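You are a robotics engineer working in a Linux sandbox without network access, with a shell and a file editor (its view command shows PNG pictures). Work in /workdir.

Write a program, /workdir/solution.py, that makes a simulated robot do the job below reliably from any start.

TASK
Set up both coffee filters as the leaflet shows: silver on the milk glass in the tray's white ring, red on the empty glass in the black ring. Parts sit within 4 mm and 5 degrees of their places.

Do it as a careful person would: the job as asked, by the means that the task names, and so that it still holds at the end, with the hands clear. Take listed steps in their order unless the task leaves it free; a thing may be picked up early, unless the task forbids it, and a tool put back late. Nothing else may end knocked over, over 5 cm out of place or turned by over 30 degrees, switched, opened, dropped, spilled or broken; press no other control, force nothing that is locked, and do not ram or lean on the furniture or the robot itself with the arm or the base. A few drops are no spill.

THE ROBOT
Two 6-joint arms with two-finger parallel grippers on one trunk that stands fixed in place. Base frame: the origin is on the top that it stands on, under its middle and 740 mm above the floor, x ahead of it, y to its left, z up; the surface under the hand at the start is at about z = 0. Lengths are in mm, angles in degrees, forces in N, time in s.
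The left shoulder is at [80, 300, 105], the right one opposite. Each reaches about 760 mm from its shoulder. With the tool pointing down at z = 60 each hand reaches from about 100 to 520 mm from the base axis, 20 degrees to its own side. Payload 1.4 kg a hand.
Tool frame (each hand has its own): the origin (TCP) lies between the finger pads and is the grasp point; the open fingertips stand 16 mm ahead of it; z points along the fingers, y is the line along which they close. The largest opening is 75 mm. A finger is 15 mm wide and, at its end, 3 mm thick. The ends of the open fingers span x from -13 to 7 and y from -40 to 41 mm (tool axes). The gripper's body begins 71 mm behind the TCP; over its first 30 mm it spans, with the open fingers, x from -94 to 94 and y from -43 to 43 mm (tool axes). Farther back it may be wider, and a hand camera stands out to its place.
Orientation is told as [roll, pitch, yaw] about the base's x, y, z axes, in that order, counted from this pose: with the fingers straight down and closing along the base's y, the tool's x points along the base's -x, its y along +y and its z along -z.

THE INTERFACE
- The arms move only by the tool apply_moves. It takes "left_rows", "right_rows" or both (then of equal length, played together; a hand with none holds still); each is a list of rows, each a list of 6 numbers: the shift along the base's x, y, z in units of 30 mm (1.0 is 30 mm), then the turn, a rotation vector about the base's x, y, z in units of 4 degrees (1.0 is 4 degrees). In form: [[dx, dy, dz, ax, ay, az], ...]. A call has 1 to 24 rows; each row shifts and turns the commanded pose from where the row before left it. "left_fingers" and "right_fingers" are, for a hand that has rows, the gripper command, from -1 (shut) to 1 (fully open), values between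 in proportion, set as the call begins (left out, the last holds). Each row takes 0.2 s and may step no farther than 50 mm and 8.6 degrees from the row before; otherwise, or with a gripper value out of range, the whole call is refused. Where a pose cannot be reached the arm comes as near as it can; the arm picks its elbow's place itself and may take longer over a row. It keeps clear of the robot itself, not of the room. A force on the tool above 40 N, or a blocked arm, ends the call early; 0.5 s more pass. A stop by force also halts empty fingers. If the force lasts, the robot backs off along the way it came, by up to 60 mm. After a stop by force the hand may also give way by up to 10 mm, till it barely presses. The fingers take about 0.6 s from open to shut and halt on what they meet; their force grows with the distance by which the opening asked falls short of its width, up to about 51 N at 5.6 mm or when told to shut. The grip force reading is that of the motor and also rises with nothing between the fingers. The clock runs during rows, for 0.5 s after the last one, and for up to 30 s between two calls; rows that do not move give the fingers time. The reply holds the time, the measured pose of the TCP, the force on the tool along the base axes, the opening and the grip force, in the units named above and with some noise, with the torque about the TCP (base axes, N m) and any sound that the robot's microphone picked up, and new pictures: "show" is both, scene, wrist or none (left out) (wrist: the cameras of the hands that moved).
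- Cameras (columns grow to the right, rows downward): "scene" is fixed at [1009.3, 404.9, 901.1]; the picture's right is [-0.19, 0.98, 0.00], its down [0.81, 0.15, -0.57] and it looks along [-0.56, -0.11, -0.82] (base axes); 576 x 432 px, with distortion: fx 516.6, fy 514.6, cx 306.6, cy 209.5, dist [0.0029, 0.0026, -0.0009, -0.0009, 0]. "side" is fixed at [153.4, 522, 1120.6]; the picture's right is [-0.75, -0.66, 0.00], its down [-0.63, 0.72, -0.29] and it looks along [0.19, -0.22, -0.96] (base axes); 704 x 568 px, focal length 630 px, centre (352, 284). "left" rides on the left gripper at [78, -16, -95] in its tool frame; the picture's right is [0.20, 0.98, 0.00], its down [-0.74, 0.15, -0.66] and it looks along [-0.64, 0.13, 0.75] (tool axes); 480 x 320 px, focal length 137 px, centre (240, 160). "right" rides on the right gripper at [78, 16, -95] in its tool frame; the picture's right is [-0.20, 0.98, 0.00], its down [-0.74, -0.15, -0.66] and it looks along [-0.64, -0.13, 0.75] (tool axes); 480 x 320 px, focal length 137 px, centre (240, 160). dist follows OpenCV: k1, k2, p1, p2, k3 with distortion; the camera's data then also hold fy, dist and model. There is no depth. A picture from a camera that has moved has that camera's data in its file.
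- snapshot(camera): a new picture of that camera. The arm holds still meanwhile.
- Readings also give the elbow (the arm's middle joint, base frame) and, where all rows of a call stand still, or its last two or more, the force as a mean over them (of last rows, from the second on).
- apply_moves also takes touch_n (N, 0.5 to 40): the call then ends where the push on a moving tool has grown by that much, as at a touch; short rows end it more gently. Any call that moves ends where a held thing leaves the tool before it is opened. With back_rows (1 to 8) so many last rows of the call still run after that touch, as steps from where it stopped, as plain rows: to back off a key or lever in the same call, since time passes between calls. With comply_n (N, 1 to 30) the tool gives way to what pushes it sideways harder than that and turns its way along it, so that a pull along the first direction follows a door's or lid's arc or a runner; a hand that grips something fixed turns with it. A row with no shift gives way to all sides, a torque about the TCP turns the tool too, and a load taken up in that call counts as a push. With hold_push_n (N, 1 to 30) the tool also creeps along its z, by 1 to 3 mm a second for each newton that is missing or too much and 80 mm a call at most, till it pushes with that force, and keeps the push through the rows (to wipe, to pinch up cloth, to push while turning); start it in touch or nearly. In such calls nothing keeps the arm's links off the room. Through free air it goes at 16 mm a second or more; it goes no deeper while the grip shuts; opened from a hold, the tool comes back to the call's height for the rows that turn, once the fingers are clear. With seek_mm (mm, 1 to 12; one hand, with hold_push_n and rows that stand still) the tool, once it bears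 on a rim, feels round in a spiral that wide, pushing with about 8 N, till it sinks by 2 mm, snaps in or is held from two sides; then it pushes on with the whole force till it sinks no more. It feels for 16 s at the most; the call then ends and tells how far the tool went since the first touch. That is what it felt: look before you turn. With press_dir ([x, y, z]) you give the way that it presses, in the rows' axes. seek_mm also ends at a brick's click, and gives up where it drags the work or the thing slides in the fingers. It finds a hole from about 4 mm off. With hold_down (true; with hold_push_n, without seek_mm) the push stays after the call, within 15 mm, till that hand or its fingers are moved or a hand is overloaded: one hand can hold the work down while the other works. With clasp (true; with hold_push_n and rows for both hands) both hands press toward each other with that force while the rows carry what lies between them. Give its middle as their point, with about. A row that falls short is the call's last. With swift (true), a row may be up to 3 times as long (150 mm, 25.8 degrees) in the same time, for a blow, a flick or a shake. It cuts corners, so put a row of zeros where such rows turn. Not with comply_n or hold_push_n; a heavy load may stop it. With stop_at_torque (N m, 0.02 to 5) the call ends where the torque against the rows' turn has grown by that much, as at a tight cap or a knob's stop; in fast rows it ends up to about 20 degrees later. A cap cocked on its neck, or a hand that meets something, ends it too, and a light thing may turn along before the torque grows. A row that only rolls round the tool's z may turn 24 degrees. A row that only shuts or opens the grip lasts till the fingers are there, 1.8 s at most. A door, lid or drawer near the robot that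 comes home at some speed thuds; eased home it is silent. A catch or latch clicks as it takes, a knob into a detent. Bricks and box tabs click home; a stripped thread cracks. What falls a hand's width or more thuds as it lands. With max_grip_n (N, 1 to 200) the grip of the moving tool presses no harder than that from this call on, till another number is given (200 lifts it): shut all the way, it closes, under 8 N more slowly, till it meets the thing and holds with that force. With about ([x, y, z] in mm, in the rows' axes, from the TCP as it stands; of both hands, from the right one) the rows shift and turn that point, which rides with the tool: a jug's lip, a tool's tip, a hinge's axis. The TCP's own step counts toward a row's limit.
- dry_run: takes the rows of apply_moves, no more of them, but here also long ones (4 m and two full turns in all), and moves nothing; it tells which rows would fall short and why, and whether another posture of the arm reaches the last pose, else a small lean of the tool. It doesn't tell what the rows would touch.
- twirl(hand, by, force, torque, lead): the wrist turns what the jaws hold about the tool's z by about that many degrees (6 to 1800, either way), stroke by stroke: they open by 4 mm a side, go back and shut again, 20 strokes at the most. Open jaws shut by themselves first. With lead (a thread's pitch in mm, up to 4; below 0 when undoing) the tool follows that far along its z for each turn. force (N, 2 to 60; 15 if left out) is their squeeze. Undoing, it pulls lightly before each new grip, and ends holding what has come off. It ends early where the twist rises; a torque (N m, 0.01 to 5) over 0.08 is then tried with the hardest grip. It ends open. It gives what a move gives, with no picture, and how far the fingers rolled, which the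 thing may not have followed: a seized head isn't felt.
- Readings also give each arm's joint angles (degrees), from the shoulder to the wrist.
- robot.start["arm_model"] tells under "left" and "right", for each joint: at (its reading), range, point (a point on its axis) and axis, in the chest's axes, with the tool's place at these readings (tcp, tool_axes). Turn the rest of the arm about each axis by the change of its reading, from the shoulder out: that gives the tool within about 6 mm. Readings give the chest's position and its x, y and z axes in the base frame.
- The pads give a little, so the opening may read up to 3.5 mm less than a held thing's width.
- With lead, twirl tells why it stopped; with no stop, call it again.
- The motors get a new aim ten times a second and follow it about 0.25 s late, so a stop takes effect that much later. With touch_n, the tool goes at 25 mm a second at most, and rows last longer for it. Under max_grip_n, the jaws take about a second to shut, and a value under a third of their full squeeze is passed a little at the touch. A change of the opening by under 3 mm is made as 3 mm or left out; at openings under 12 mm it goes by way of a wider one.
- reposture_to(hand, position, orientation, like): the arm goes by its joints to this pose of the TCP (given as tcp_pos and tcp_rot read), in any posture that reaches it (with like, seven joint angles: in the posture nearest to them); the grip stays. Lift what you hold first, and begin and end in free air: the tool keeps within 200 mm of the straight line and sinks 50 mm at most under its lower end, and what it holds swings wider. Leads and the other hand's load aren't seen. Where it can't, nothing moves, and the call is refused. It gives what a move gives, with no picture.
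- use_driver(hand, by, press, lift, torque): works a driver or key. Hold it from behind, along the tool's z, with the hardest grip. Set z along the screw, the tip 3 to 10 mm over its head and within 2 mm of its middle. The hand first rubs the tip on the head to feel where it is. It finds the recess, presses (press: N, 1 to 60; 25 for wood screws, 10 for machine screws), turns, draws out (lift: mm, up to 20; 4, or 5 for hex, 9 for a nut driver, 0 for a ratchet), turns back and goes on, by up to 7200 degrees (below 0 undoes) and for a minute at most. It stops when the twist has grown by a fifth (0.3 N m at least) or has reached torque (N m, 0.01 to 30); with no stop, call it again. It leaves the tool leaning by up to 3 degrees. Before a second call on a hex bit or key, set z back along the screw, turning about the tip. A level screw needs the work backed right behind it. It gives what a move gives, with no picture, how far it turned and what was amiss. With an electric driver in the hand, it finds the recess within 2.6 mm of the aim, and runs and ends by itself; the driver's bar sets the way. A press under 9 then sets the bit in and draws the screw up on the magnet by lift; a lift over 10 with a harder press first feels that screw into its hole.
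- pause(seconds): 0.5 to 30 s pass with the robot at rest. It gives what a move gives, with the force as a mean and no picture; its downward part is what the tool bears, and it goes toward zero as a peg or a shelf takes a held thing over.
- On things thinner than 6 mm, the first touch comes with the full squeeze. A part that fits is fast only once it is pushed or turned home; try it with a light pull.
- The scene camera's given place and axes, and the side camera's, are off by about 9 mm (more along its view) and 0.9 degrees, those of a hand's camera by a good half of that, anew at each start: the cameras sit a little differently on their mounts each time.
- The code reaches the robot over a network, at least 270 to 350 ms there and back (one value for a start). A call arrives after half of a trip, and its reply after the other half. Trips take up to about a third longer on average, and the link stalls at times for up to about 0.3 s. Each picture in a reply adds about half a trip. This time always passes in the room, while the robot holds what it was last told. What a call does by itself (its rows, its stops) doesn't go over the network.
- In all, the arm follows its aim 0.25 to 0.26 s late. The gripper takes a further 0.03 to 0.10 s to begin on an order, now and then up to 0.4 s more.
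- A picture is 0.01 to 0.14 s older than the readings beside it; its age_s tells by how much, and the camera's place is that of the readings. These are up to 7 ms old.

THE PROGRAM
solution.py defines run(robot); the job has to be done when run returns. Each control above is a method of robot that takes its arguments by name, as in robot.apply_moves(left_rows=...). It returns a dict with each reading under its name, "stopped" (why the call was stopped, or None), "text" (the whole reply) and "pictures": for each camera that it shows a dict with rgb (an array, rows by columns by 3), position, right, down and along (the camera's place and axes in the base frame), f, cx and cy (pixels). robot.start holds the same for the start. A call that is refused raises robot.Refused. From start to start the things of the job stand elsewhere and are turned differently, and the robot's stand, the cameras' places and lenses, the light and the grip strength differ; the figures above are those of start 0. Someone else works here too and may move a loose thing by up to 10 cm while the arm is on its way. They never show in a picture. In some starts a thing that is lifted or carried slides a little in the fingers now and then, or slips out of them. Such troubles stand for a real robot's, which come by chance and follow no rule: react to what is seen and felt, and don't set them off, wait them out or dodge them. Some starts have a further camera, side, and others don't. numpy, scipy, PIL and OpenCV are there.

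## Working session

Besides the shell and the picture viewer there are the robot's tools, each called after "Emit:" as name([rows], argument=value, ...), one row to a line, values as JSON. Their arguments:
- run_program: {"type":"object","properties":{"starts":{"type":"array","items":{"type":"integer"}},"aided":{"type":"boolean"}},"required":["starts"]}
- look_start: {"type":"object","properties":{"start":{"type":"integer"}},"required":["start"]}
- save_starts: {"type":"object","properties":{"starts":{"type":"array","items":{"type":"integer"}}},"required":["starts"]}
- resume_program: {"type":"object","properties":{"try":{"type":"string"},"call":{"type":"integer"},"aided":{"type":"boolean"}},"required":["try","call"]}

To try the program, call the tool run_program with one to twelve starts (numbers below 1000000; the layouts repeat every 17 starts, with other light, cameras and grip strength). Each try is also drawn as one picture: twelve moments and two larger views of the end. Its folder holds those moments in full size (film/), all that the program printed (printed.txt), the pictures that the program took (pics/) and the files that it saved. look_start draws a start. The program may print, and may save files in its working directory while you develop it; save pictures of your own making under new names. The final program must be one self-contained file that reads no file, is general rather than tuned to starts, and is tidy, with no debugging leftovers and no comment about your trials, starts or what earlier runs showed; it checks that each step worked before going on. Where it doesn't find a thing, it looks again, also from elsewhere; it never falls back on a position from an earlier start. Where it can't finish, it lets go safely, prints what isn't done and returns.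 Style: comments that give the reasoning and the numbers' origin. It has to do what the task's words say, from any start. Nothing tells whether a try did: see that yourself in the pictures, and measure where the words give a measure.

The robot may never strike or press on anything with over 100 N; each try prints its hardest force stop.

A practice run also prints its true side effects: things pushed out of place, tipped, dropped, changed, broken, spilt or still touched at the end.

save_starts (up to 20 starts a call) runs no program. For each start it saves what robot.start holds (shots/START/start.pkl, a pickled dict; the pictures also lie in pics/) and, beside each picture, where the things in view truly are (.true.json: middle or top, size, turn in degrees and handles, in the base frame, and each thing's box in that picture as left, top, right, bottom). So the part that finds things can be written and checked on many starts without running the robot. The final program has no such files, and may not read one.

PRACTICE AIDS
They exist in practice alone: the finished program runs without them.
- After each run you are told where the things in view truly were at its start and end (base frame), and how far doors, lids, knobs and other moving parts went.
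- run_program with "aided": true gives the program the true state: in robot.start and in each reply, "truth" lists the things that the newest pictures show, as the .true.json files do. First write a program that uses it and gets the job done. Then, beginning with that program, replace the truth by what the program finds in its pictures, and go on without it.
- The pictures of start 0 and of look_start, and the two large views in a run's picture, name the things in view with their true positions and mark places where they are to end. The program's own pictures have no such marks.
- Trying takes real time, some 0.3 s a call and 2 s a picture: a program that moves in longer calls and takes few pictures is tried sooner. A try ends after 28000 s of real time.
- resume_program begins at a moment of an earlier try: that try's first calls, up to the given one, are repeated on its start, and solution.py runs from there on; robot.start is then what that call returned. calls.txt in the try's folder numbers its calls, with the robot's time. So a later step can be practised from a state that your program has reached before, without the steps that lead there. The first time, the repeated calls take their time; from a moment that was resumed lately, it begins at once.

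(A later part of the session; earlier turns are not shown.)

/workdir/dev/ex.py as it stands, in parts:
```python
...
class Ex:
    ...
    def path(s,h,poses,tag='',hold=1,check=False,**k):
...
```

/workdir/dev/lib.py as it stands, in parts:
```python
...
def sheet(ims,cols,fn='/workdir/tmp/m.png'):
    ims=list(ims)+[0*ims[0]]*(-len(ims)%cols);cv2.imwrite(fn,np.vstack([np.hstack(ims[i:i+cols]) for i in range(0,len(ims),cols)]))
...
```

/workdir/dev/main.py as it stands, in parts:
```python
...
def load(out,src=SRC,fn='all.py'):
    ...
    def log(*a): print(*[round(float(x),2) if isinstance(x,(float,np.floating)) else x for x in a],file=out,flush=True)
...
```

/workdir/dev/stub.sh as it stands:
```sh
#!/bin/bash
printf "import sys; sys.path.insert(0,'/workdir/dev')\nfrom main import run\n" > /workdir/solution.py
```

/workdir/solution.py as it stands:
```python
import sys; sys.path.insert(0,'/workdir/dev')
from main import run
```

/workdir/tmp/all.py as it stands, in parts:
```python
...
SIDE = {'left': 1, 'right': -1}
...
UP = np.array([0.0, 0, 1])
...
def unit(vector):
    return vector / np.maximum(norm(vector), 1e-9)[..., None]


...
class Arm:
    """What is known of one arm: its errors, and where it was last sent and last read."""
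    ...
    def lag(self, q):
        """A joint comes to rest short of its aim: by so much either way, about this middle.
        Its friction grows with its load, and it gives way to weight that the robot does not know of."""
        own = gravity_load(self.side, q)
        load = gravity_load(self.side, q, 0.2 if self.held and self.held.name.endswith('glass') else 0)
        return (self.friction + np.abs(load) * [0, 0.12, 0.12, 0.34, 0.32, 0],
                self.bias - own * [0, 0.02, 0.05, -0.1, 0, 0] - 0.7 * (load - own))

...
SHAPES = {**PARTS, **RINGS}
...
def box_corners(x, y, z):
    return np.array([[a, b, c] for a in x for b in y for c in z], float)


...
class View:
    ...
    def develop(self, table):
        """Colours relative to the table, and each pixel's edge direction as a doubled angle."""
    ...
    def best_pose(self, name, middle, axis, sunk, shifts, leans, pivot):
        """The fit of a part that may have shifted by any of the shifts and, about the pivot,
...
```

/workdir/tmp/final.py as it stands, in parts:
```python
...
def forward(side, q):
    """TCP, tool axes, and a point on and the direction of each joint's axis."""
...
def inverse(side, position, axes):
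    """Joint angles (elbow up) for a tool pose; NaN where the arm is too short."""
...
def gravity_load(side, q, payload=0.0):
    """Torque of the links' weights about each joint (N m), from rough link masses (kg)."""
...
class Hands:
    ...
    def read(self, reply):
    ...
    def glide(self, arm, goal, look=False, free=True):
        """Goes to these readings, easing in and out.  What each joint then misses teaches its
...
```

View /workdir/tmp/m.png

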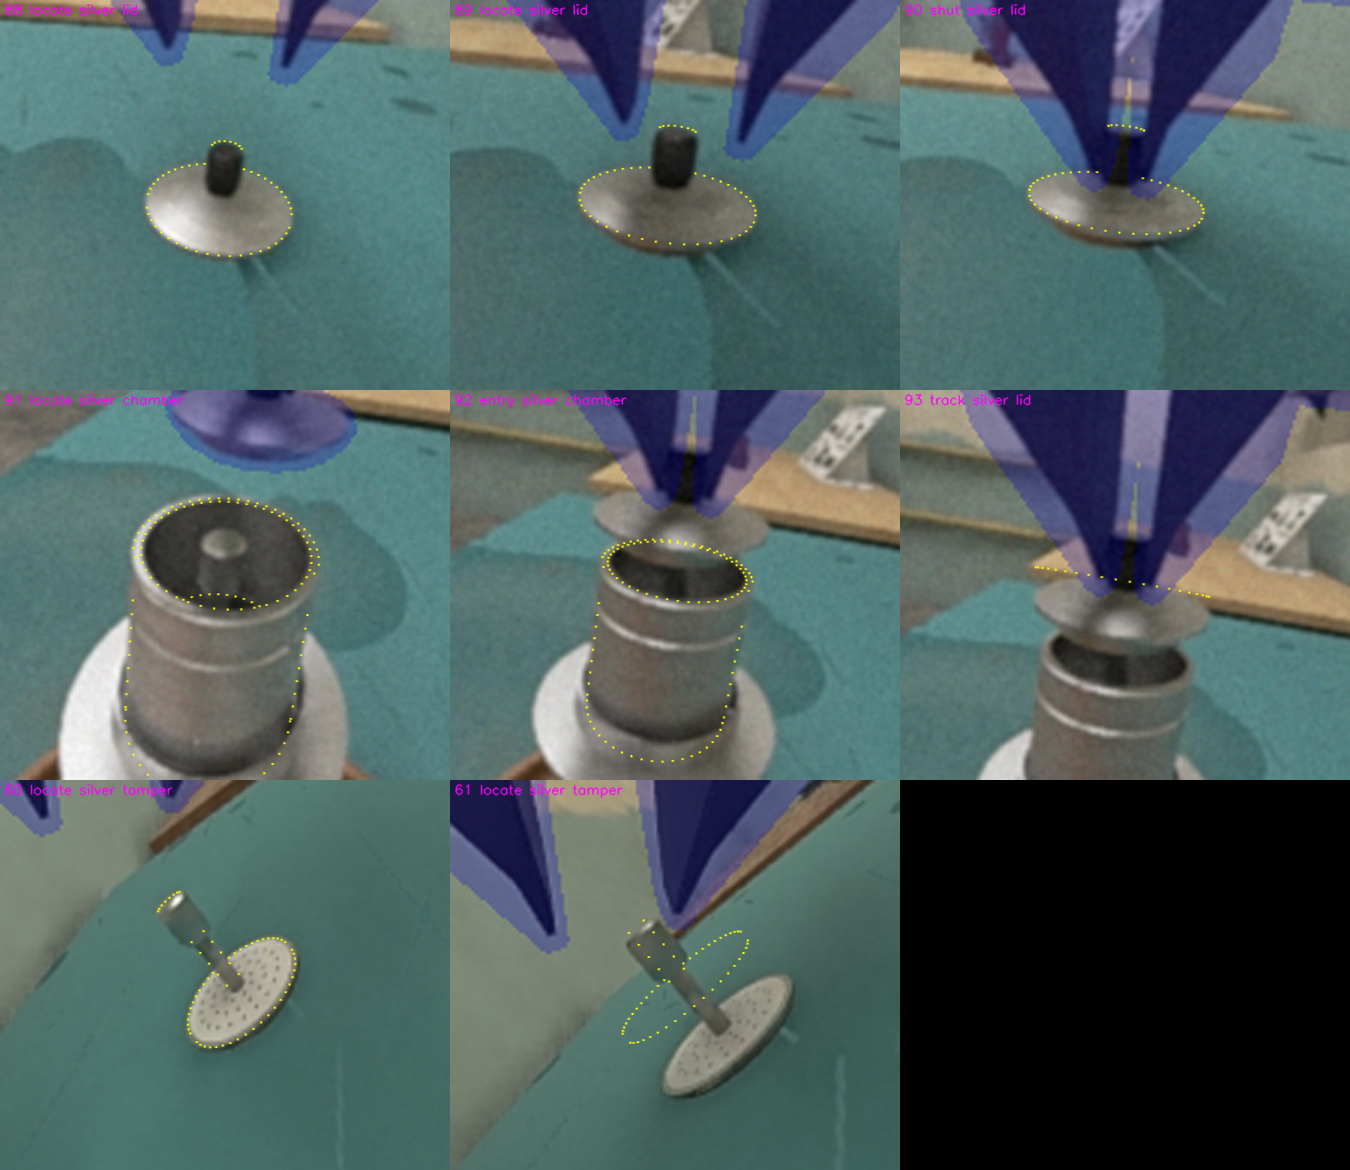

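```bash
cd /workdir; cat > tmp/a.py <<'E'
import sys;sys.path.insert(0,'/workdir/dev')
from lib import *
def Jinv(side,q):
    tcp,tool,p,d=forward(side,q)
    return np.linalg.inv(np.c_[np.radians(np.cross(d,tcp-p)),d].T)
for run in ['013_start0','013_start1','013_start2','013_start4','013_start15','012_start7','012_start9']:
    M=pickle.load(open(f'/workdir/runs/{run}/moves.pkl','rb'));C=pickle.load(open(f'/workdir/runs/{run}/calls.pkl','rb'))
    for h in SIDE:
        A=[];b=[]
        for t,n,held,q0,aims,q,F in M:
            if n!=h or len(aims)<8 or held or q[2]<24:continue
            way=np.sign(aims[-2]-q0);ok=np.abs(q-q0)>2
            g=gravity_load(SIDE[h],q);K=Jinv(SIDE[h],q)
            for j in np.flatnonzero(ok):
                e=np.eye(6)[j];A.append(np.r_[K[j],e*way[j],e*way[j]*abs(g[j]),e*g[j]]);b.append(q[j]-aims[-2][j])
        A=np.array(A);b=np.array(b);w=np.ones(len(b))
        for _ in range(6):
            x=np.linalg.solve(A.T@(A*w[:,None])+1e-3*np.eye(24),A.T@(w*b));r=b-A@x;w=1/(1+(r/.3)**2)
        x0=np.linalg.lstsq(A[:,6:],b,rcond=None)[0]
        s=C[0][2]
        print(run,h,len(b),'delta',x[:6],'res',np.std(r).round(2),'w/o',np.std(b-A[:,6:]@x0).round(2),'| start',s[h+'_tcp_pos'],s[h+'_tcp_rot'])
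        print('      fr',x[6:12],'k',x[13:17],'g',x[19:23])
E
python3 tmp/a.py
```

```text
013_start0 left 500 delta [ 0.46 -0.39 -0.45  0.01  0.14 -0.06] res 0.3 w/o 0.33 | start [397.2, 293.7, 119.7] [-0.7, 0.2, 0.2]
      fr [-0.58 -0.51 -1.05 -0.77 -0.75 -0.82] k [-0.09 -0.01 -0.57  0.12] g [ 0.01  0.03 -0.25  0.46]
013_start0 right 56 delta [ 0.58 -0.36 -0.78  0.09 -0.2   0.01] res 0.19 w/o 0.21 | start [305.8, -294.1, 126.6] [0.7, 0.2, -0.1]
      fr [-0.55 -0.52 -2.62 -0.27 -0.63 -0.45] k [-0.1   0.33 -0.74 -0.25] g [ 0.04 -0.05  1.    0.1 ]
013_start1 left 344 delta [-1.01  0.25 -0.34  0.04  0.01  0.06] res 0.25 w/o 0.27 | start [397.9, 293.5, 118.5] [-0.7, 0.1, 0.1]
      fr [-0.54 -0.28  1.54 -0.59 -0.72 -0.64] k [-0.13 -0.49 -0.64 -0.02] g [ 0.04 -0.01  0.24  1.23]
013_start1 right 42 delta [ 0.3   0.03  0.83  0.08 -0.12  0.06] res 0.2 w/o 0.18 | start [306.3, -294.4, 127.6] [0.6, 0.0, -0.3]
      fr [-0.54 -0.76 -5.   -0.86 -0.64 -0.67] k [-0.01  0.89  0.05  2.09] g [ 0.02  0.08  0.08 -2.09]
013_start2 left 67 delta [ 0.51 -0.17  0.24 -0.12 -0.08 -0.08] res 0.14 w/o 0.15 | start [398.0, 294.0, 121.8] [-0.6, 0.1, 0.3]
      fr [-0.52 -0.25 -0.91 -0.94 -0.62 -0.67] k [-0.14 -0.    0.07 -0.74] g [0.01 0.07 0.06 0.74]
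013_start2 right 357 delta [ 0.98 -0.66  0.44  0.01 -0.13  0.13] res 0.24 w/o 0.28 | start [180.3, -530.0, 124.8] [0.3, 0.9, -0.5]
      fr [-0.51 -0.27  0.99 -0.56 -0.75 -0.61] k [-0.12 -0.39 -0.45 -0.31] g [0.02 0.03 0.17 1.09]
013_start4 left 50 delta [-0.83  1.02 -1.9   0.35  0.24  0.04] res 0.12 w/o 0.13 | start [305.8, 294.6, 128.1] [-0.7, 0.1, 0.3]
      fr [-0.48 -0.61 -4.07 -0.18 -0.64 -0.83] k [-0.03  0.69 -1.09 -0.74] g [ 0.01 -0.07  0.15  0.76]
013_start4 right 807 delta [ 2.06  0.41  0.86  0.03  0.11 -0.13] res 0.35 w/o 0.46 | start [158.3, -538.7, 124.9] [0.4, 0.9, -0.6]
      fr [-0.58 -0.47  1.17 -0.55 -0.67 -0.8 ] k [-0.11 -0.42 -0.48 -0.63] g [ 0.03  0.06 -0.17  1.08]
013_start15 left 29 delta [-0.32  0.46 -2.56  0.53  0.4   0.06] res 0.11 w/o 0.14 | start [298.6, 242.1, 128.8] [-0.7, 0.3, -0.4]
      fr [-0.44 -1.03  0.61 -0.35 -0.43 -0.77] k [ 0.08 -0.32 -0.52 -0.52] g [-0.04 -0.06  0.52  0.54]
013_start15 right 571 delta [-0.24 -0.27  0.43 -0.07  0.1  -0.03] res 0.23 w/o 0.24 | start [158.2, -538.3, 124.9] [0.3, 0.9, -0.5]
      fr [-0.54 -0.32 -0.59 -0.67 -0.67 -0.7 ] k [-0.12 -0.08 -0.36 -0.53] g [0.02 0.02 0.   0.39]
012_start7 left 387 delta [-1.02  0.17 -0.49 -0.06 -0.08 -0.08] res 0.29 w/o 0.32 | start [397.9, 293.9, 117.4] [-0.7, 0.2, 0.1]
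      fr [-0.5  -0.35  0.36 -0.58 -0.66 -0.56] k [-0.11 -0.27 -0.7   0.12] g [ 0.02  0.06 -0.15  1.  ]
012_start7 right 177 delta [ 0.15 -0.29 -1.64  0.09  0.06  0.04] res 0.26 w/o 0.29 | start [398.1, -294.4, 124.7] [0.5, 0.4, -0.1]
      fr [-0.55 -0.39  0.5  -0.63 -0.57 -0.57] k [-0.13 -0.3  -0.57 -1.39] g [ 0.04 -0.04  0.76 -0.13]
012_start9 left 114 delta [-0.35  0.25  1.73  0.04  0.1   0.01] res 0.3 w/o 0.29 | start [397.1, 294.0, 118.5] [-0.8, 0.2, 0.2]
      fr [-0.45 -0.46  1.56 -0.86 -0.67 -0.59] k [-0.11 -0.58 -0.14 -2.25] g [ 0.03  0.1  -0.08  0.24]
012_start9 right 336 delta [ 0.41 -0.18  0.72 -0.05 -0.   -0.04] res 0.27 w/o 0.28 | start [397.9, -294.3, 125.2] [0.7, 0.4, -0.4]
      fr [-0.46 -0.38  1.18 -0.73 -0.82 -0.79] k [-0.1  -0.43 -0.36 -0.43] g [0.04 0.01 0.3  1.34]
```

```bash
cd /workdir; cat > tmp/a.py <<'E'
import sys;sys.path.insert(0,'/workdir/dev')
from lib import *
def Jinv(side,q):
    tcp,tool,p,d=forward(side,q)
    return np.linalg.inv(np.c_[np.radians(np.cross(d,tcp-p)),d].T)
for run,h in [('013_start4','right'),('013_start2','right'),('013_start0','left'),('013_start1','left'),('012_start7','left')]:
    M=pickle.load(open(f'/workdir/runs/{run}/moves.pkl','rb'))
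    arm=Arm(h);R=[]
    for t,n,held,q0,aims,q,F in M:
        if n!=h or len(aims)<8 or held or q[2]<24:continue
        way=np.sign(aims[-2]-q0);ok=np.abs(q-q0)>2;K=Jinv(SIDE[h],q);f,bias=arm.lag(q)
        for j in np.flatnonzero(ok):R.append(np.r_[t,j,q[2],K[j,:3],q[j]-(aims[-2]-bias-way*f)[j],way[j]])
    R=np.array(R);print(run,h)
    for W in np.array_split(R,max(3,len(R)//110)):
        A=W[:,3:6];b=W[:,6];x=np.linalg.solve(A.T@A+.01*np.eye(3),A.T@b);print('  t',W[[0,-1],0],x,'+-',np.sqrt(np.diag(np.linalg.inv(A.T@A)))*.25,np.std(b).round(2),np.std(b-A@x).round(2))
    W=R[(R[:,1]==2)&(R[:,2]<62)];print('  J3',[(int(w[0]),int(w[2]),int(w[7]),round(float(w[6]),1)) for w in W][:26])
E
python3 tmp/a.py
```

```text
013_start4 right
  t [ 13.4 276.4] [1.11 0.2  1.08] +- [0.17 0.15 0.19] 0.42 0.24
  t [276.4 502.1] [1.19 1.17 1.06] +- [0.12 0.2  0.17] 0.48 0.29
  t [506.3 725.9] [1.91 0.89 0.7 ] +- [0.23 0.16 0.21] 0.4 0.2
  t [725.9 907. ] [3.04 0.6  0.99] +- [0.2  0.2  0.26] 0.79 0.28
  t [ 911.  1033.5] [3.99 0.36 0.13] +- [0.2  0.21 0.28] 1.01 0.29
  t [1033.5 1136.4] [3.78 0.52 0.31] +- [0.2  0.24 0.27] 0.89 0.28
  t [1136.4 1248.6] [4.01 0.17 0.37] +- [0.16 0.21 0.24] 1.1 0.29
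  J3 [(142, 43, -1, -1.0), (247, 57, -1, -1.7), (252, 51, -1, -1.4), (276, 34, 1, -1.0), (280, 41, 1, -1.2), (284, 49, 1, -0.4), (295, 28, -1, -0.1), (301, 37, 1, -0.3), (304, 49, 1, -0.5), (309, 29, -1, -2.2), (600, 53, -1, -1.3), (859, 39, -1, -2.2), (868, 42, 1, -1.1), (872, 52, 1, -1.6), (892, 38, -1, -3.6), (911, 51, -1, -2.4), (925, 38, -1, -4.3), (949, 56, -1, -1.8), (953, 38, -1, -2.2), (970, 58, 1, -0.7), (982, 41, -1, -2.2), (998, 55, 1, -1.5), (1012, 60, -1, -1.6), (1016, 41, -1, -1.5), (1023, 39, -1, -3.3), (1033, 48, 1, -2.1)]
013_start2 right
  t [ 13.9 324.1] [ 0.34 -0.22  1.14] +- [0.17 0.17 0.18] 0.33 0.24
  t [324.1 575.4] [ 0.39 -1.48  0.54] +- [0.19 0.18 0.21] 0.28 0.21
  t [581.  792.8] [ 0.68 -0.99  0.19] +- [0.14 0.16 0.18] 0.34 0.26
  J3 [(159, 42, -1, -1.5), (163, 44, 1, 0.9), (259, 52, -1, -0.7), (261, 47, -1, -1.2), (266, 58, 1, -0.6), (445, 49, -1, -0.1), (449, 35, -1, 1.5), (454, 48, 1, 1.1), (594, 41, -1, -0.7), (597, 37, -1, -0.1), (601, 51, 1, -0.3), (673, 41, -1, 0.1), (677, 45, 1, -0.0), (751, 60, -1, -0.6), (755, 47, -1, -0.9), (780, 35, 1, -1.4), (784, 53, 1, -0.7)]
013_start0 left
  t [  4.9 264.2] [ 0.31 -0.64  0.46] +- [0.17 0.17 0.19] 0.41 0.38
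  t [264.2 627.4] [ 1.16 -0.22 -0.17] +- [0.14 0.2  0.2 ] 0.43 0.31
  t [627.4 887.9] [ 0.9  -0.01 -0.07] +- [0.2  0.19 0.19] 0.3 0.28
  t [ 887.9 1111.1] [ 1.29 -0.37  0.01] +- [0.14 0.2  0.18] 0.43 0.33
  J3 [(110, 44, -1, 0.0), (115, 41, -1, -2.9), (119, 44, 1, 0.4), (282, 59, -1, 0.5), (286, 50, -1, -0.6), (289, 46, -1, 0.5), (294, 58, 1, -0.5), (376, 48, -1, 0.3), (489, 29, -1, -2.2), (494, 39, 1, -2.0), (696, 60, -1, 0.3), (899, 56, -1, -0.4), (914, 53, -1, -1.1), (918, 50, -1, -0.3), (923, 40, -1, -0.9), (981, 56, -1, 0.1), (1106, 43, -1, -0.7)]
013_start1 left
  t [  5.2 296. ] [-0.6   0.42  1.24] +- [0.19 0.18 0.18] 0.21 0.14
  t [296.  613.6] [-0.63 -0.16  0.49] +- [0.16 0.2  0.22] 0.36 0.34
  t [613.6 826.1] [-1.35 -0.93  0.04] +- [0.2  0.18 0.19] 0.31 0.2
  J3 [(113, 43, -1, -0.2), (301, 56, -1, -1.0), (305, 51, -1, -0.6), (313, 40, -1, -0.8), (321, 39, 1, -0.2), (424, 44, -1, -0.0), (429, 55, 1, -0.3), (469, 60, -1, 0.4), (486, 46, -1, 0.7), (490, 58, 1, 0.4), (558, 60, -1, 0.4), (563, 34, -1, 1.8), (567, 48, 1, 0.7), (628, 50, -1, 0.4), (635, 43, -1, -0.0), (639, 37, -1, 0.2), (643, 52, 1, 0.5), (798, 49, -1, 0.6), (803, 61, 1, 0.5)]
012_start7 left
  t [  5.1 440.3] [-0.75  1.08  0.43] +- [0.17 0.15 0.17] 0.31 0.22
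  t [440.3 870. ] [-1.57  0.54 -0.45] +- [0.19 0.16 0.17] 0.3 0.17
  t [ 870.  1282.8] [-1.87  0.15 -2.47] +- [0.18 0.17 0.16] 0.58 0.18
  J3 [(114, 44, -1, 0.3), (257, 49, -1, -0.3), (261, 36, -1, 2.1), (266, 52, 1, 0.9)]
```

```bash
cd /workdir; cat > tmp/a.py <<'E'
import sys;sys.path.insert(0,'/workdir/dev')
import main,pickle,io,numpy as np
G=main.load(sys.stdout,fn='/workdir/tmp/all.py');globals().update({k:v for k,v in G.items() if k[:2]!='__'})
for run,I,ts in(('013_start4',(0,1,2,3,4,5),(284,320)),('013_start2',(60,61),(755,764))):
    W=pickle.load(open(f'/workdir/runs/{run}/views.pkl','rb'));C=pickle.load(open(f'/workdir/runs/{run}/calls.pkl','rb'))
    for i in I:
        tag,v,n,place,axis=W[i];e0=v.eye.copy();v.place().develop(v.arm.table)
        age=[(r['time_s'],p.get('age_s')) for _,k,r in C for h,p in r.get('pictures',{}).items() if p['rgb'].shape==v.rgb.shape and (p['rgb']==v.rgb).all()]
        across=unit(np.cross(place-v.eye,UP));sh=box_corners(np.arange(-6,7),[0],np.arange(-22,10))@np.array([across,across,UP])
        f=v.best_pose(n,place+SHAPES[n].middle*UP,UP,0,sh,np.zeros((1,3)),place)
        print(run,i,tag,age,v.q,'eye then',e0,'now',v.eye,'fit-place',f.place-place,round(f.quality,2))
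    for m in pickle.load(open(f'/workdir/runs/{run}/moves.pkl','rb')):
        if ts[0]<m[0]<ts[1] and run[-1]=='4': print(m[0],len(m[4]),'aim',m[4][-1],'got',m[5],m[6])
E
python3 tmp/a.py
```

```text
013_start4 0 locate [(257.7, 0.128)] [-23.23  56.11  50.56   2.96  93.53  -2.89] eye then [ 599.69 -522.45   78.05] now [ 600.24 -522.47   76.78] fit-place [0.57 0.11 1.45] 0.53
013_start4 1 locate [(292.4, 0.108)] [-23.35  57.02  50.06   3.58  93.54  -3.07] eye then [ 597.67 -524.13   69.61] now [ 599.04 -523.3    69.67] fit-place [-0.51  2.83  1.26] 0.64
013_start4 2 locate [(295.4, 0.101)] [-23.55  72.72  28.83   8.13  92.99  -2.89] eye then [ 628.74 -538.23   30.16] now [ 629.79 -538.     30.36] fit-place [-1.78  2.21 -7.57] 0.53
013_start4 3 locate [(306.3, 0.118)] [-23.45  56.35  49.04   2.96  93.61  -2.88] eye then [ 602.42 -526.93   83.59] now [ 603.47 -526.42   83.5 ] fit-place [1.29 0.27 0.63] 0.62
013_start4 4 locate [(309.1, 0.112)] [-23.38  71.67  29.15   7.72  93.59  -2.89] eye then [ 630.81 -538.61   39.74] now [ 631.79 -537.72   39.98] fit-place [1.18 0.83 0.78] 0.62
013_start4 5 shut [(319.0, 0.127)] [-23.42  76.63  19.02  14.58  93.2   -2.82] eye then [ 630.11 -537.98   36.77] now [ 631.34 -537.38   37.8 ] fit-place [1.46 0.46 1.9 ] 0.73
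284.5 16 aim [-27.75  36.    50.08  50.29  97.17   1.42] got [-27.63  36.48  49.72  50.54  97.3    1.38] [-0.2, 1.2, -0.4]
290.4 16 aim [-23.49  56.21  50.13   2.43  93.27  -2.85] got [-23.37  57.06  50.11   3.57  93.49  -3.07] [-1.9, 0.2, -1.2]
292.4 4 aim [-23.49  56.21  50.13   2.43  93.27  -2.85] got [-23.35  57.02  50.06   3.58  93.54  -3.07] [-1.1, 1.2, 0.2]
295.4 8 aim [-23.65  71.91  28.46   7.7   93.1   -2.92] got [-23.55  72.72  28.83   8.13  92.99  -2.89] [5.3, -2.3, -1.1]
298.4 7 aim [-23.62  68.87  29.14   7.78  92.88  -2.85] got [-23.54  69.18  27.6    8.41  92.98  -2.9 ] [-4.8, 2.5, -0.3]
301.6 11 aim [-23.51  51.45  37.82  15.32  92.98  -2.83] got [-23.28  51.94  37.62  15.44  93.2   -2.89] [-5.2, 2.4, -2.8]
304.6 11 aim [-23.52  56.11  50.19   2.35  93.26  -2.86] got [-23.48  56.29  49.8    2.88  93.59  -2.88] [-6.3, 2.9, -2.1]
306.3 4 aim [-23.52  56.11  50.19   2.35  93.26  -2.86] got [-23.45  56.35  49.04   2.96  93.61  -2.88] [-3.9, 2.1, -1.2]
309.1 8 aim [-23.51  70.77  30.9    6.38  93.27  -2.85] got [-23.38  71.67  29.15   7.72  93.59  -2.89] [1.0, -0.9, -1.0]
311.2 3 aim [-23.45  71.04  29.49   7.95  93.06  -2.85] got [-23.42  71.25  27.07   8.85  93.16  -2.9 ] [-4.8, 2.0, 1.2]
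313.2 6 aim [-23.5   70.62  27.42   9.6   92.96  -2.86] got [-23.37  71.    24.94  11.06  93.22  -2.88] [-6.9, 2.7, -0.1]
314.7 3 aim [-23.44  70.37  25.28  11.22  93.12  -2.83] got [-23.36  71.05  23.68  12.55  93.18  -2.88] [0.0, -0.1, 0.2]
317.2 8 aim [-23.43  74.02  24.03  12.17  93.08  -2.84] got [-23.43  77.44  18.28  15.31  93.2   -2.88] [-1.5, 0.8, 0.0]
319.0 4 aim [-23.43  74.02  24.03  12.17  93.08  -2.84] got [-23.42  76.63  19.02  14.58  93.2   -2.82] [2.7, -1.5, 0.4]
013_start2 60 locate [(757.5, 0.036)] [-0.84 60.52 47.9   2.79 84.21 27.51] eye then [ 651.61 -228.57   73.25] now [ 651.61 -228.57   73.26] fit-place [ 4.7  -1.03 -2.22] 0.81
013_start2 61 locate [(760.2, 0.042)] [-0.69 82.28 15.39 13.99 84.42 28.01] eye then [ 681.93 -226.87   25.57] now [ 681.93 -226.87   25.57] fit-place [  0.32  -0.49 -18.39] 0.78
```

```bash
cd /workdir; cat > tmp/a.py <<'E'
import sys;sys.path.insert(0,'/workdir/dev')
from lib import *
for run,ts in(('013_start4',(292,299)),('013_start2',(755,764))):
    for n,k,r in pickle.load(open(f'/workdir/runs/{run}/calls.pkl','rb')):
        if ts[0]<r['time_s']<ts[1]:
            q=np.delete(r['right_joint angles'],2);p=r.get('pictures',{}).get('right')
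            print(r['time_s'],len(k['right_rows']),q,r['right_tcp_pos'],forward(-1,q)[0],r['right_tcp_rot'],r['right_contact_force'],r['right_wrist_torque'],p and p['position'],[l for l in r['text'].split('\n') if not l.startswith(('left','right','chest','time'))][:3])
C=pickle.load(open(f'/workdir/runs/013_start2/calls.pkl','rb'))
im=[r['pictures']['right']['rgb'][::-1,::-1,::-1] for n,k,r in C if 757<r['time_s']<761 and r.get('pictures')]
C=pickle.load(open(f'/workdir/runs/013_start4/calls.pkl','rb'))
im+=[r['pictures']['right']['rgb'][::-1,::-1,::-1] for n,k,r in C if r['time_s'] in(295.4,309.1) and r.get('pictures')]
sheet([cv2.resize(i,None,fx=1.4,fy=1.4) for i in im],2)
E
python3 tmp/a.py; grep -n "760\.\|757\.\|755\." runs/013_start2/calls.txt | cut -c1-250; grep -i "force\|touch" runs/013_start2/printed.txt | head -5
```

```text
292.4 4 [-23.4  57.   50.1   3.6  93.5  -3.1] [699.7, -589.9, 108.4] [ 699.34 -590.32  108.21] [-11.5, -68.9, -14.9] [-1.1, 1.2, 0.2] [-0.02, 0.03, 0.0] [ 601.  -527.3   68.9] []
295.4 8 [-23.5  72.7  28.8   8.1  93.   -2.9] [729.7, -603.7, 71.0] [ 730.06 -603.26   71.57] [-10.9, -70.0, -15.1] [5.3, -2.3, -1.1] [-0.03, -0.01, 0.01] [ 631.8 -541.5   29.3] []
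298.4 7 [-23.5  69.2  27.6   8.4  93.   -2.9] [731.5, -604.4, 124.3] [ 731.71 -603.98  124.  ] [-13.4, -74.4, -12.7] [-4.8, 2.5, -0.3] [0.02, 0.01, -0.04] None []
755.7 19 [-0.8 60.5 47.9  2.8 84.3 27.5] [768.9, -272.9, 92.0] [ 768.91 -273.16   92.34] [52.1, -54.1, -52.4] [0.0, 0.3, 0.4] [-0.03, 0.03, 0.02] None []
757.5 4 [-0.8 60.5 47.9  2.8 84.2 27.5] [768.9, -273.4, 92.2] [ 768.85 -272.88   92.36] [52.2, -54.1, -52.5] [-1.8, 0.7, -1.2] [-0.03, 0.01, 0.02] [ 653.9 -231.    71.7] []
760.2 8 [-0.7 82.3 15.4 14.  84.4 28. ] [799.2, -272.1, 43.5] [ 799.14 -272.24   43.1 ] [51.9, -53.5, -52.5] [-0.7, 0.4, -0.9] [0.03, -0.01, 0.03] [ 684.3 -229.2   24.2] []
762.9 7 [-0.6 75.3 17.6 11.3 84.4 28.1] [803.8, -271.6, 123.4] [ 804.13 -270.94  123.64] [62.8, -57.6, -61.5] [-0.5, -0.5, 1.7] [-0.02, -0.03, -0.02] None []
242:242 755.7 s apply_moves
243:243 757.5 s apply_moves
244:244 760.2 s apply_moves
```

View /workdir/tmp/m.png

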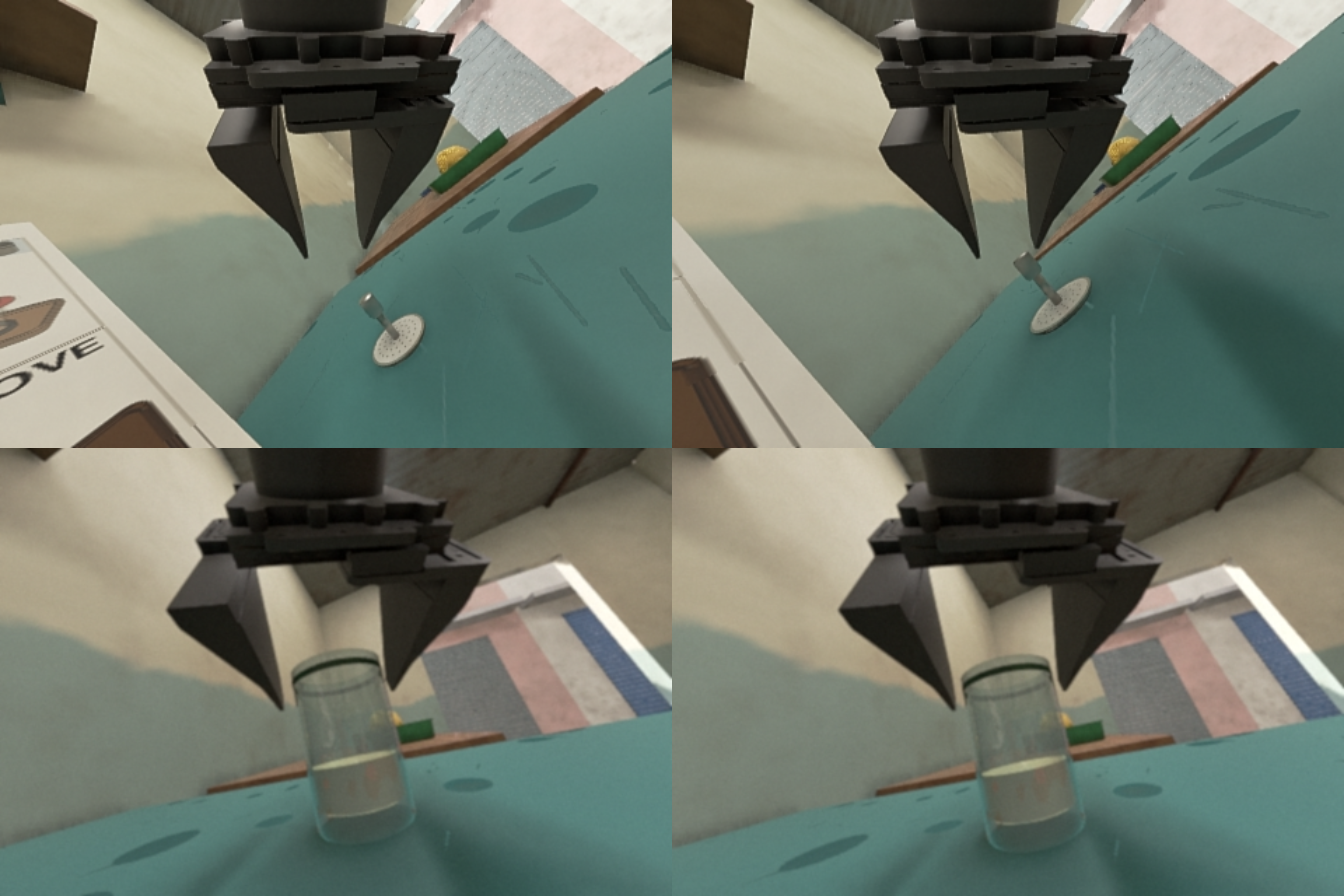

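```bash
cd /workdir; cat > dev/e7.py <<'E'
import main,numpy as np
def run(robot):
    out=open('out.txt','w');G=main.load(out);g=type('G',(),G)
    H=G['Hands'](robot);a=H.arms[1];log=G['log']
    def show(tag,goal):
        log(tag,'miss',(a.q-goal)[1:4],'mm',G['forward'](-1,a.q)[0]-G['forward'](-1,goal)[0])
        for _ in range(3):
            H.read(robot.pause(seconds=0.5));log('      then',(a.q-goal)[1:4],'mm',G['forward'](-1,a.q)[0]-G['forward'](-1,goal)[0])
    H.glide(a,G['view_pose'](a,25,235,230,-a.q[0],0));H.glide(a,G['view_pose'](a,25,235,230,0,0))
    H.glide(a,np.array([0,40,60,10,90,0.]))
    for j3 in (45,35,30,26,22):
        H.glide(a,np.array([0,45,50,5,90,0.]))
        goal=np.array([0,88-j3*.75,j3,22-j3*.25,90,0.])-[0,8,0,0,0,0];H.glide(a,goal,free=False);show(f'J3={j3} arrive',goal)
        for d in (.6,-3):
            goal=a.q+[0,d,0,0,0,0];H.glide(a,goal,free=False);show(f'   J2 {d}',goal)
E
printf "import sys; sys.path.insert(0,'/workdir/dev')\nfrom e7 import run\n" > solution.py
```

```text
(no output)
```

Emit:
run_program(starts=[2], aided=true)

```text
start 2: the program ran to its end; ended at 122 s after 69 calls; force stops 0; side effects: none; picture: runs/014_start2/film.png
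truly, at the start (base frame, mm): coffee tray middle [357.0, -155.0, 10.0], turned -34.0 degrees; milk glass middle [555.0, -287.0, 41.0], turned -87.0 degrees; silver filter saucer middle [334.0, 124.0, 9.0], turned -110.0 degrees; silver filter chamber middle [418.0, 39.0, 26.0], turned 21.0 degrees; silver filter tamper middle [805.0, -272.0, 19.0], turned 167.0 degrees; silver filter lid middle [135.0, -152.0, 16.0], turned 78.0 degrees; empty glass middle [65.0, 78.0, 41.0], turned -46.0 degrees; red filter saucer middle [403.0, -420.0, 9.0], turned -171.0 degrees; red filter chamber middle [641.0, -420.0, 26.0], turned 131.0 degrees; red filter tamper middle [220.0, 50.0, 19.0], turned 77.0 degrees; red filter lid middle [503.0, -517.0, 16.0], turned -40.0 degrees; leaflet middle [682.0, 18.0, 133.0], turned -47.0 degrees
truly, at the end (base frame, mm): coffee tray middle [357.0, -155.0, 10.0], turned -34.0 degrees; milk glass middle [555.0, -287.0, 41.0], turned -87.0 degrees; silver filter saucer middle [334.0, 124.0, 9.0], turned -110.0 degrees; silver filter chamber middle [418.0, 39.0, 26.0], turned 21.0 degrees; silver filter tamper middle [805.0, -272.0, 19.0], turned 167.0 degrees; silver filter lid middle [135.0, -152.0, 16.0], turned 78.0 degrees; empty glass middle [65.0, 78.0, 41.0], turned -46.0 degrees; red filter saucer middle [403.0, -420.0, 9.0], turned -171.0 degrees; red filter chamber middle [641.0, -420.0, 26.0], turned 131.0 degrees; red filter tamper middle [220.0, 50.0, 19.0], turned 77.0 degrees; red filter lid middle [503.0, -517.0, 16.0], turned -40.0 degrees; leaflet middle [682.0, 18.0, 133.0], turned -47.0 degrees
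```

```bash
cd /workdir; grep -v "glide" runs/014_start2/out.txt
```

```text
J3=45 arrive miss [-0.36  0.59 -0.35] mm [-0.76  0.3   0.7 ]
      then [-0.36  0.48 -0.35] mm [-0.66  0.2   1.59]
      then [-0.35  0.43 -0.34] mm [-0.64  0.2   1.91]
      then [-0.34  0.4  -0.36] mm [-0.56  0.2   2.1 ]
   J2 0.6 miss [-0.38 -0.13 -0.02] mm [-0.82 -0.1   5.64]
      then [-0.42 -0.06 -0.05] mm [-0.92 -0.3   5.53]
      then [-0.41 -0.06 -0.04] mm [-0.92 -0.3   5.44]
      then [-0.41 -0.06 -0.02] mm [-0.93 -0.3   5.33]
   J2 -3 miss [ 0.32 -0.02  0.05] mm [ 0.91  0.79 -3.68]
      then [ 0.33 -0.06  0.1 ] mm [ 0.9   1.   -3.68]
      then [ 0.32 -0.06  0.08] mm [ 0.91  1.   -3.47]
      then [ 0.34 -0.13  0.11] mm [ 0.91  1.1  -3.27]
J3=35 arrive miss [-0.13  0.16  0.01] mm [-0.37  0.9   0.15]
      then [-0.11  0.09  0.04] mm [-0.37  1.2   0.45]
      then [-0.11  0.09  0.04] mm [-0.37  1.3   0.45]
      then [-0.14  0.14  0.  ] mm [-0.38  1.2   0.45]
   J2 0.6 miss [-0.23  0.34 -0.08] mm [-0.56 -0.5   0.27]
      then [-0.21 -0.83  0.25] mm [-0.46  0.1   8.37]
      then [-0.2  -0.82  0.25] mm [-0.45  0.2   8.17]
      then [-0.2  -0.82  0.26] mm [-0.45  0.2   8.07]
   J2 -3 miss [-0.33  0.05  0.09] mm [-1.1  -0.58  3.12]
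      then [-0.33  0.07  0.09] mm [-1.09 -0.58  2.93]
      then [-0.35  0.14  0.06] mm [-1.09 -0.58  2.72]
      then [-0.34  0.14  0.06] mm [-1.09 -0.58  2.63]
J3=30 arrive miss [-0.26  0.12 -0.14] mm [-0.37 -0.51  2.73]
      then [-0.39  0.35 -0.24] mm [-0.58 -0.41  2.83]
      then [-0.39  0.31 -0.2 ] mm [-0.6  -0.41  2.93]
      then [-0.39  0.3  -0.2 ] mm [-0.61 -0.4   3.02]
   J2 0.6 miss [-0.35  0.74 -0.04] mm [-1.   -0.1  -1.66]
      then [-0.34  0.95 -0.27] mm [-0.7  -0.1  -2.58]
      then [-0.34  0.96 -0.27] mm [-0.7  -0.1  -2.67]
      then [-0.34  0.96 -0.27] mm [-0.69 -0.1  -2.77]
   J2 -3 miss [-0.03 -0.19  0.13] mm [-0.25 -0.01  1.41]
      then [-0.04 -0.14  0.09] mm [-0.22 -0.22  1.21]
      then [-0.04 -0.14  0.09] mm [-0.22 -0.22  1.21]
      then [-0.03 -0.13  0.09] mm [-0.21 -0.22  1.12]
J3=26 arrive miss [ 0.52 -0.93  0.25] mm [ 0.9  -0.    0.24]
      then [ 0.52 -0.94  0.25] mm [ 0.9  -0.    0.34]
      then [ 0.52 -0.94  0.25] mm [ 0.9  -0.    0.34]
      then [ 0.5  -0.93  0.27] mm [ 0.82 -0.    0.35]
   J2 0.6 miss [ 1.39 -1.07  0.44] mm [ 2.1  -0.4  -9.98]
      then [ 1.36 -1.07  0.46] mm [ 2.01 -0.2  -9.68]
      then [ 1.35 -1.07  0.45] mm [ 2.03 -0.2  -9.48]
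      then [ 1.32 -1.06  0.43] mm [ 2.   -0.2  -9.18]
   J2 -3 miss [ 1.07 -1.02  0.89] mm [ 1.08 -0.2  -8.23]
      then [ 1.06 -0.98  0.85] mm [ 1.1  -0.2  -8.23]
      then [ 1.05 -0.99  0.84] mm [ 1.1  -0.2  -8.03]
      then [ 1.04 -1.    0.84] mm [ 1.09 -0.2  -7.83]
J3=22 arrive miss [1.25 0.11 0.79] mm [  0.67  -0.2  -19.24]
      then [1.1  0.46 0.45] mm [  0.88  -0.3  -18.94]
      then [1.07 0.44 0.44] mm [  0.86  -0.4  -18.44]
      then [1.04 0.46 0.42] mm [  0.84  -0.4  -18.14]
   J2 0.6 miss [ 0.81 -3.17  0.88] mm [ 1.03  0.3  12.27]
      then [ 0.97 -3.97  1.66] mm [ 0.19  0.3  13.67]
      then [ 0.97 -3.97  1.66] mm [ 0.19  0.2  13.77]
      then [ 0.96 -3.97  1.65] mm [ 0.18  0.2  13.87]
   J2 -3 miss [-0.95 -2.29  0.46] mm [-3.87  0.71 28.11]
      then [-1.22 -0.2  -0.28] mm [-2.6  0.6 17.6]
      then [-1.23 -0.2  -0.28] mm [-2.6  0.6 17.7]
      then [-1.23 -0.2  -0.29] mm [-2.58  0.6  17.71]
```

```bash
cd /workdir; dev/stub.sh; cat > tmp/a.py <<'E'
import sys;sys.path.insert(0,'/workdir/dev')
from lib import *
for run,h,ts in [('013_start4','right',(150,400,620,820,970,1080,1200)),('012_start7','left',(220,650,1080)),('013_start1','left',(150,450,720))]:
    C=[(r['time_s'],np.array(k[h+'_rows'])) for n,k,r in pickle.load(open(f'/workdir/runs/{run}/calls.pkl','rb')) if h+'_rows' in k]
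    print(run,len(C),sum(len(c[1]) for c in C))
    for nm,f in (('2dec',lambda R:np.round(R,2)*30),('3dec',lambda R:np.round(R,3)*30),('0.1mm',lambda R:np.round(R*30,1)),('cum.1',lambda R:np.round((R*30).sum(0,keepdims=True),1)),('cum1',lambda R:np.round((R*30).sum(0,keepdims=True),0))):
        print('  ',nm,[sum((f(R[:,:3]).sum(0)-R[:,:3].sum(0)*30) for t,R in C if t<T).round(1).tolist() for T in ts])
E
python3 tmp/a.py
```

```text
013_start4 366 3678
   2dec [[-0.1, -2.0, 2.1], [-1.3, -2.6, 7.7], [-3.0, -3.6, 7.8], [-4.5, -4.7, 9.1], [-1.9, -5.2, 7.1], [-2.2, -3.7, 6.0], [-0.5, -6.4, 6.8]]
   3dec [[0.2, -0.2, 0.0], [0.2, -0.5, -0.1], [0.0, -0.3, 0.0], [0.2, -0.3, -0.3], [0.5, -0.1, 0.1], [0.3, -0.1, 0.0], [0.3, -0.1, 0.2]]
   0.1mm [[0.6, 0.1, 0.2], [1.6, 0.3, -0.0], [1.8, 0.1, 0.0], [1.7, 0.8, 0.3], [3.1, 0.7, -0.6], [3.3, 0.8, -1.0], [3.0, 0.4, -0.5]]
   cum.1 [[0.0, 0.0, 0.0], [0.2, -0.1, -0.1], [0.1, -0.0, -0.1], [0.3, -0.3, 0.1], [-0.1, -0.8, 0.0], [-0.1, -0.7, -0.1], [-0.1, -0.6, -0.1]]
   cum1 [[-1.2, 0.9, -2.0], [-2.0, -3.2, -3.6], [-3.5, -0.6, -1.7], [-7.8, -0.9, -1.0], [-8.8, 0.1, -3.8], [-9.6, 1.9, -4.7], [-10.9, 1.8, -3.9]]
012_start7 352 2669
   2dec [[-1.6, 4.3, 1.0], [2.0, 3.8, -2.5], [1.3, 2.4, -4.2]]
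   3dec [[0.2, -0.0, 0.1], [-0.1, -0.1, 0.3], [-0.2, 0.1, 0.5]]
   0.1mm [[-0.8, 0.5, -0.2], [-1.8, -0.3, -1.1], [-1.6, -0.7, -2.4]]
   cum.1 [[0.0, 0.0, 0.0], [-0.6, -0.2, 0.2], [-0.5, -0.5, 0.5]]
   cum1 [[-2.2, -1.9, 0.1], [-4.3, 1.5, -4.2], [1.0, 1.9, -7.6]]
013_start1 264 2177
   2dec [[0.3, -0.3, 0.5], [-0.7, -0.4, 0.2], [0.6, -1.6, 2.4]]
   3dec [[0.0, 0.2, -0.1], [-0.1, 0.3, 0.1], [-0.3, 0.3, 0.4]]
   0.1mm [[-0.7, 0.7, 0.2], [-0.6, 0.7, -0.2], [-1.5, -1.1, -0.3]]
   cum.1 [[-0.2, -0.0, 0.1], [-0.6, -0.0, 0.0], [-0.6, -0.2, -0.5]]
   cum1 [[-1.5, 0.6, 0.1], [-2.4, 6.1, 1.3], [-3.2, 7.5, -0.1]]
```

```bash
cd /workdir; cat > tmp/a.py <<'E'
import sys;sys.path.insert(0,'/workdir/dev')
from lib import *
runs=['013_start0','013_start1','013_start2','013_start4','013_start15','012_start7','012_start9']
def data(dec,pos=1):
    R=[]
    for run in runs:
        M=pickle.load(open(f'/workdir/runs/{run}/moves.pkl','rb'));C=[c for c in pickle.load(open(f'/workdir/runs/{run}/calls.pkl','rb'))[1:]]
        assert len(M)==len(C)
        off={h:[np.zeros(3),np.eye(3),np.eye(3)] for h in SIDE}
        for (t,h,held,q0,aims,q,F),(n,k,r) in zip(M,C):
            rows=np.array(k[h+'_rows']);o=off[h];o[0]+=(np.round(rows[:,:3]*30,pos)-rows[:,:3]*30).sum(0)
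            for row in rows[:,3:]*4:
                o[1]=Rotation.from_rotvec(np.round(row,dec),degrees=True).as_matrix()@o[1];o[2]=Rotation.from_rotvec(row,degrees=True).as_matrix()@o[2]
            if len(aims)<8 or q[2]<36:continue
            p,a=forward(SIDE[h],aims[-2])[:2];lead=inverse(SIDE[h],p+o[0],o[1]@o[2].T@a)
            way=np.sign(aims[-2]-q0);g=gravity_load(SIDE[h],q);gl=gravity_load(SIDE[h],q,.2 if held and held.endswith('glass') else 0)
            for j in np.flatnonzero(np.abs(q-q0)>2):R.append((runs.index(run)*2+(h=='left'),j,way[j],g[j],gl[j],q[j]-lead[j],q[2]))
    return np.array(R)
for dec,pos in((9,9),(9,1),(3,1),(2,1),(1,1)):
    R=data(dec,pos);out=[]
    for j in range(6):
        W=R[R[:,1]==j];A=np.c_[W[:,2],W[:,2]*abs(W[:,4]),W[:,3],W[:,4]-W[:,3],np.eye(14)[W[:,0].astype(int)]]
        x=np.linalg.solve(A.T@A+.01*np.eye(18),A.T@W[:,5]);out.append(np.std(W[:,5]-A@x))
        if dec==2:print('   J',j+1,len(W),x[:4].round(3),'bias',x[4:].mean().round(2),x[4:].std().round(2))
    print(dec,pos,np.array(out).round(3).tolist())
E
python3 tmp/a.py
```

```text
9 9 [0.178, 0.287, 0.529, 0.354, 0.167, 0.217]
9 1 [0.122, 0.214, 0.359, 0.263, 0.155, 0.183]
3 1 [0.122, 0.213, 0.358, 0.262, 0.155, 0.183]
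   J 1 822 [-0.53  0.    0.    0.  ] bias -0.03 0.03
   J 2 774 [-0.36 -0.11  0.01  0.47] bias 0.07 0.06
   J 3 868 [-0.44 -0.1   0.1   0.34] bias -0.34 0.07
   J 4 761 [-0.65 -0.46  0.12  2.75] bias -0.02 0.06
   J 5 601 [-0.69 -0.37  0.58  1.17] bias 0.01 0.07
   J 6 757 [-0.69 -0.   -0.    0.  ] bias -0.02 0.05
2 1 [0.116, 0.192, 0.32, 0.236, 0.14, 0.173]
1 1 [0.441, 0.967, 1.618, 1.391, 0.794, 0.762]
```

```bash
cd /workdir; sed -i '/^for dec,pos in/,$d' tmp/a.py; cat >> tmp/a.py <<'E'
R=data(2)
for j in range(6):
    W=R[R[:,1]==j];A=np.c_[W[:,2],W[:,2]*abs(W[:,4]),W[:,3],W[:,4]-W[:,3]];w=np.ones(len(W))
    for _ in range(5):
        x=np.linalg.solve(A.T@(A*w[:,None])+.01*np.eye(4),A.T@(w*W[:,5]));r=W[:,5]-A@x;w=1/(1+(r/.3)**2)
    print('J',j+1,x.round(3).tolist(),'sd',r.std().round(2),'by J3',[r[(W[:,6]>a)&(W[:,6]<=b)].std().round(2).item() for a,b in((36,45),(45,60),(60,100),(100,180))],'per-run fr',np.std([np.mean((r*W[:,2])[W[:,0]==k]) for k in range(14) if (W[:,0]==k).sum()>25]).round(2),'glass n',(W[:,4]!=W[:,3]).sum())
E
python3 tmp/a.py
```

```text
J 1 [-0.53, 0.0, 0.0, 0.0] sd 0.12 by J3 [0.08, 0.08, 0.12, 0.13] per-run fr 0.05 glass n 0
J 2 [-0.372, -0.112, 0.022, 0.475] sd 0.2 by J3 [0.43, 0.23, 0.16, 0.14] per-run fr 0.03 glass n 31
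J 3 [-0.448, -0.106, 0.033, 0.34] sd 0.33 by J3 [0.8, 0.43, 0.25, 0.18] per-run fr 0.07 glass n 38
J 4 [-0.666, -0.431, 0.09, 2.066] sd 0.24 by J3 [0.41, 0.27, 0.21, 0.23] per-run fr 0.07 glass n 38
J 5 [-0.694, -0.327, 0.557, 1.015] sd 0.14 by J3 [0.12, 0.14, 0.15, 0.14] per-run fr 0.07 glass n 16
J 6 [-0.697, -0.0, -0.0, 0.0] sd 0.18 by J3 [0.13, 0.16, 0.18, 0.18] per-run fr 0.1 glass n 27
```

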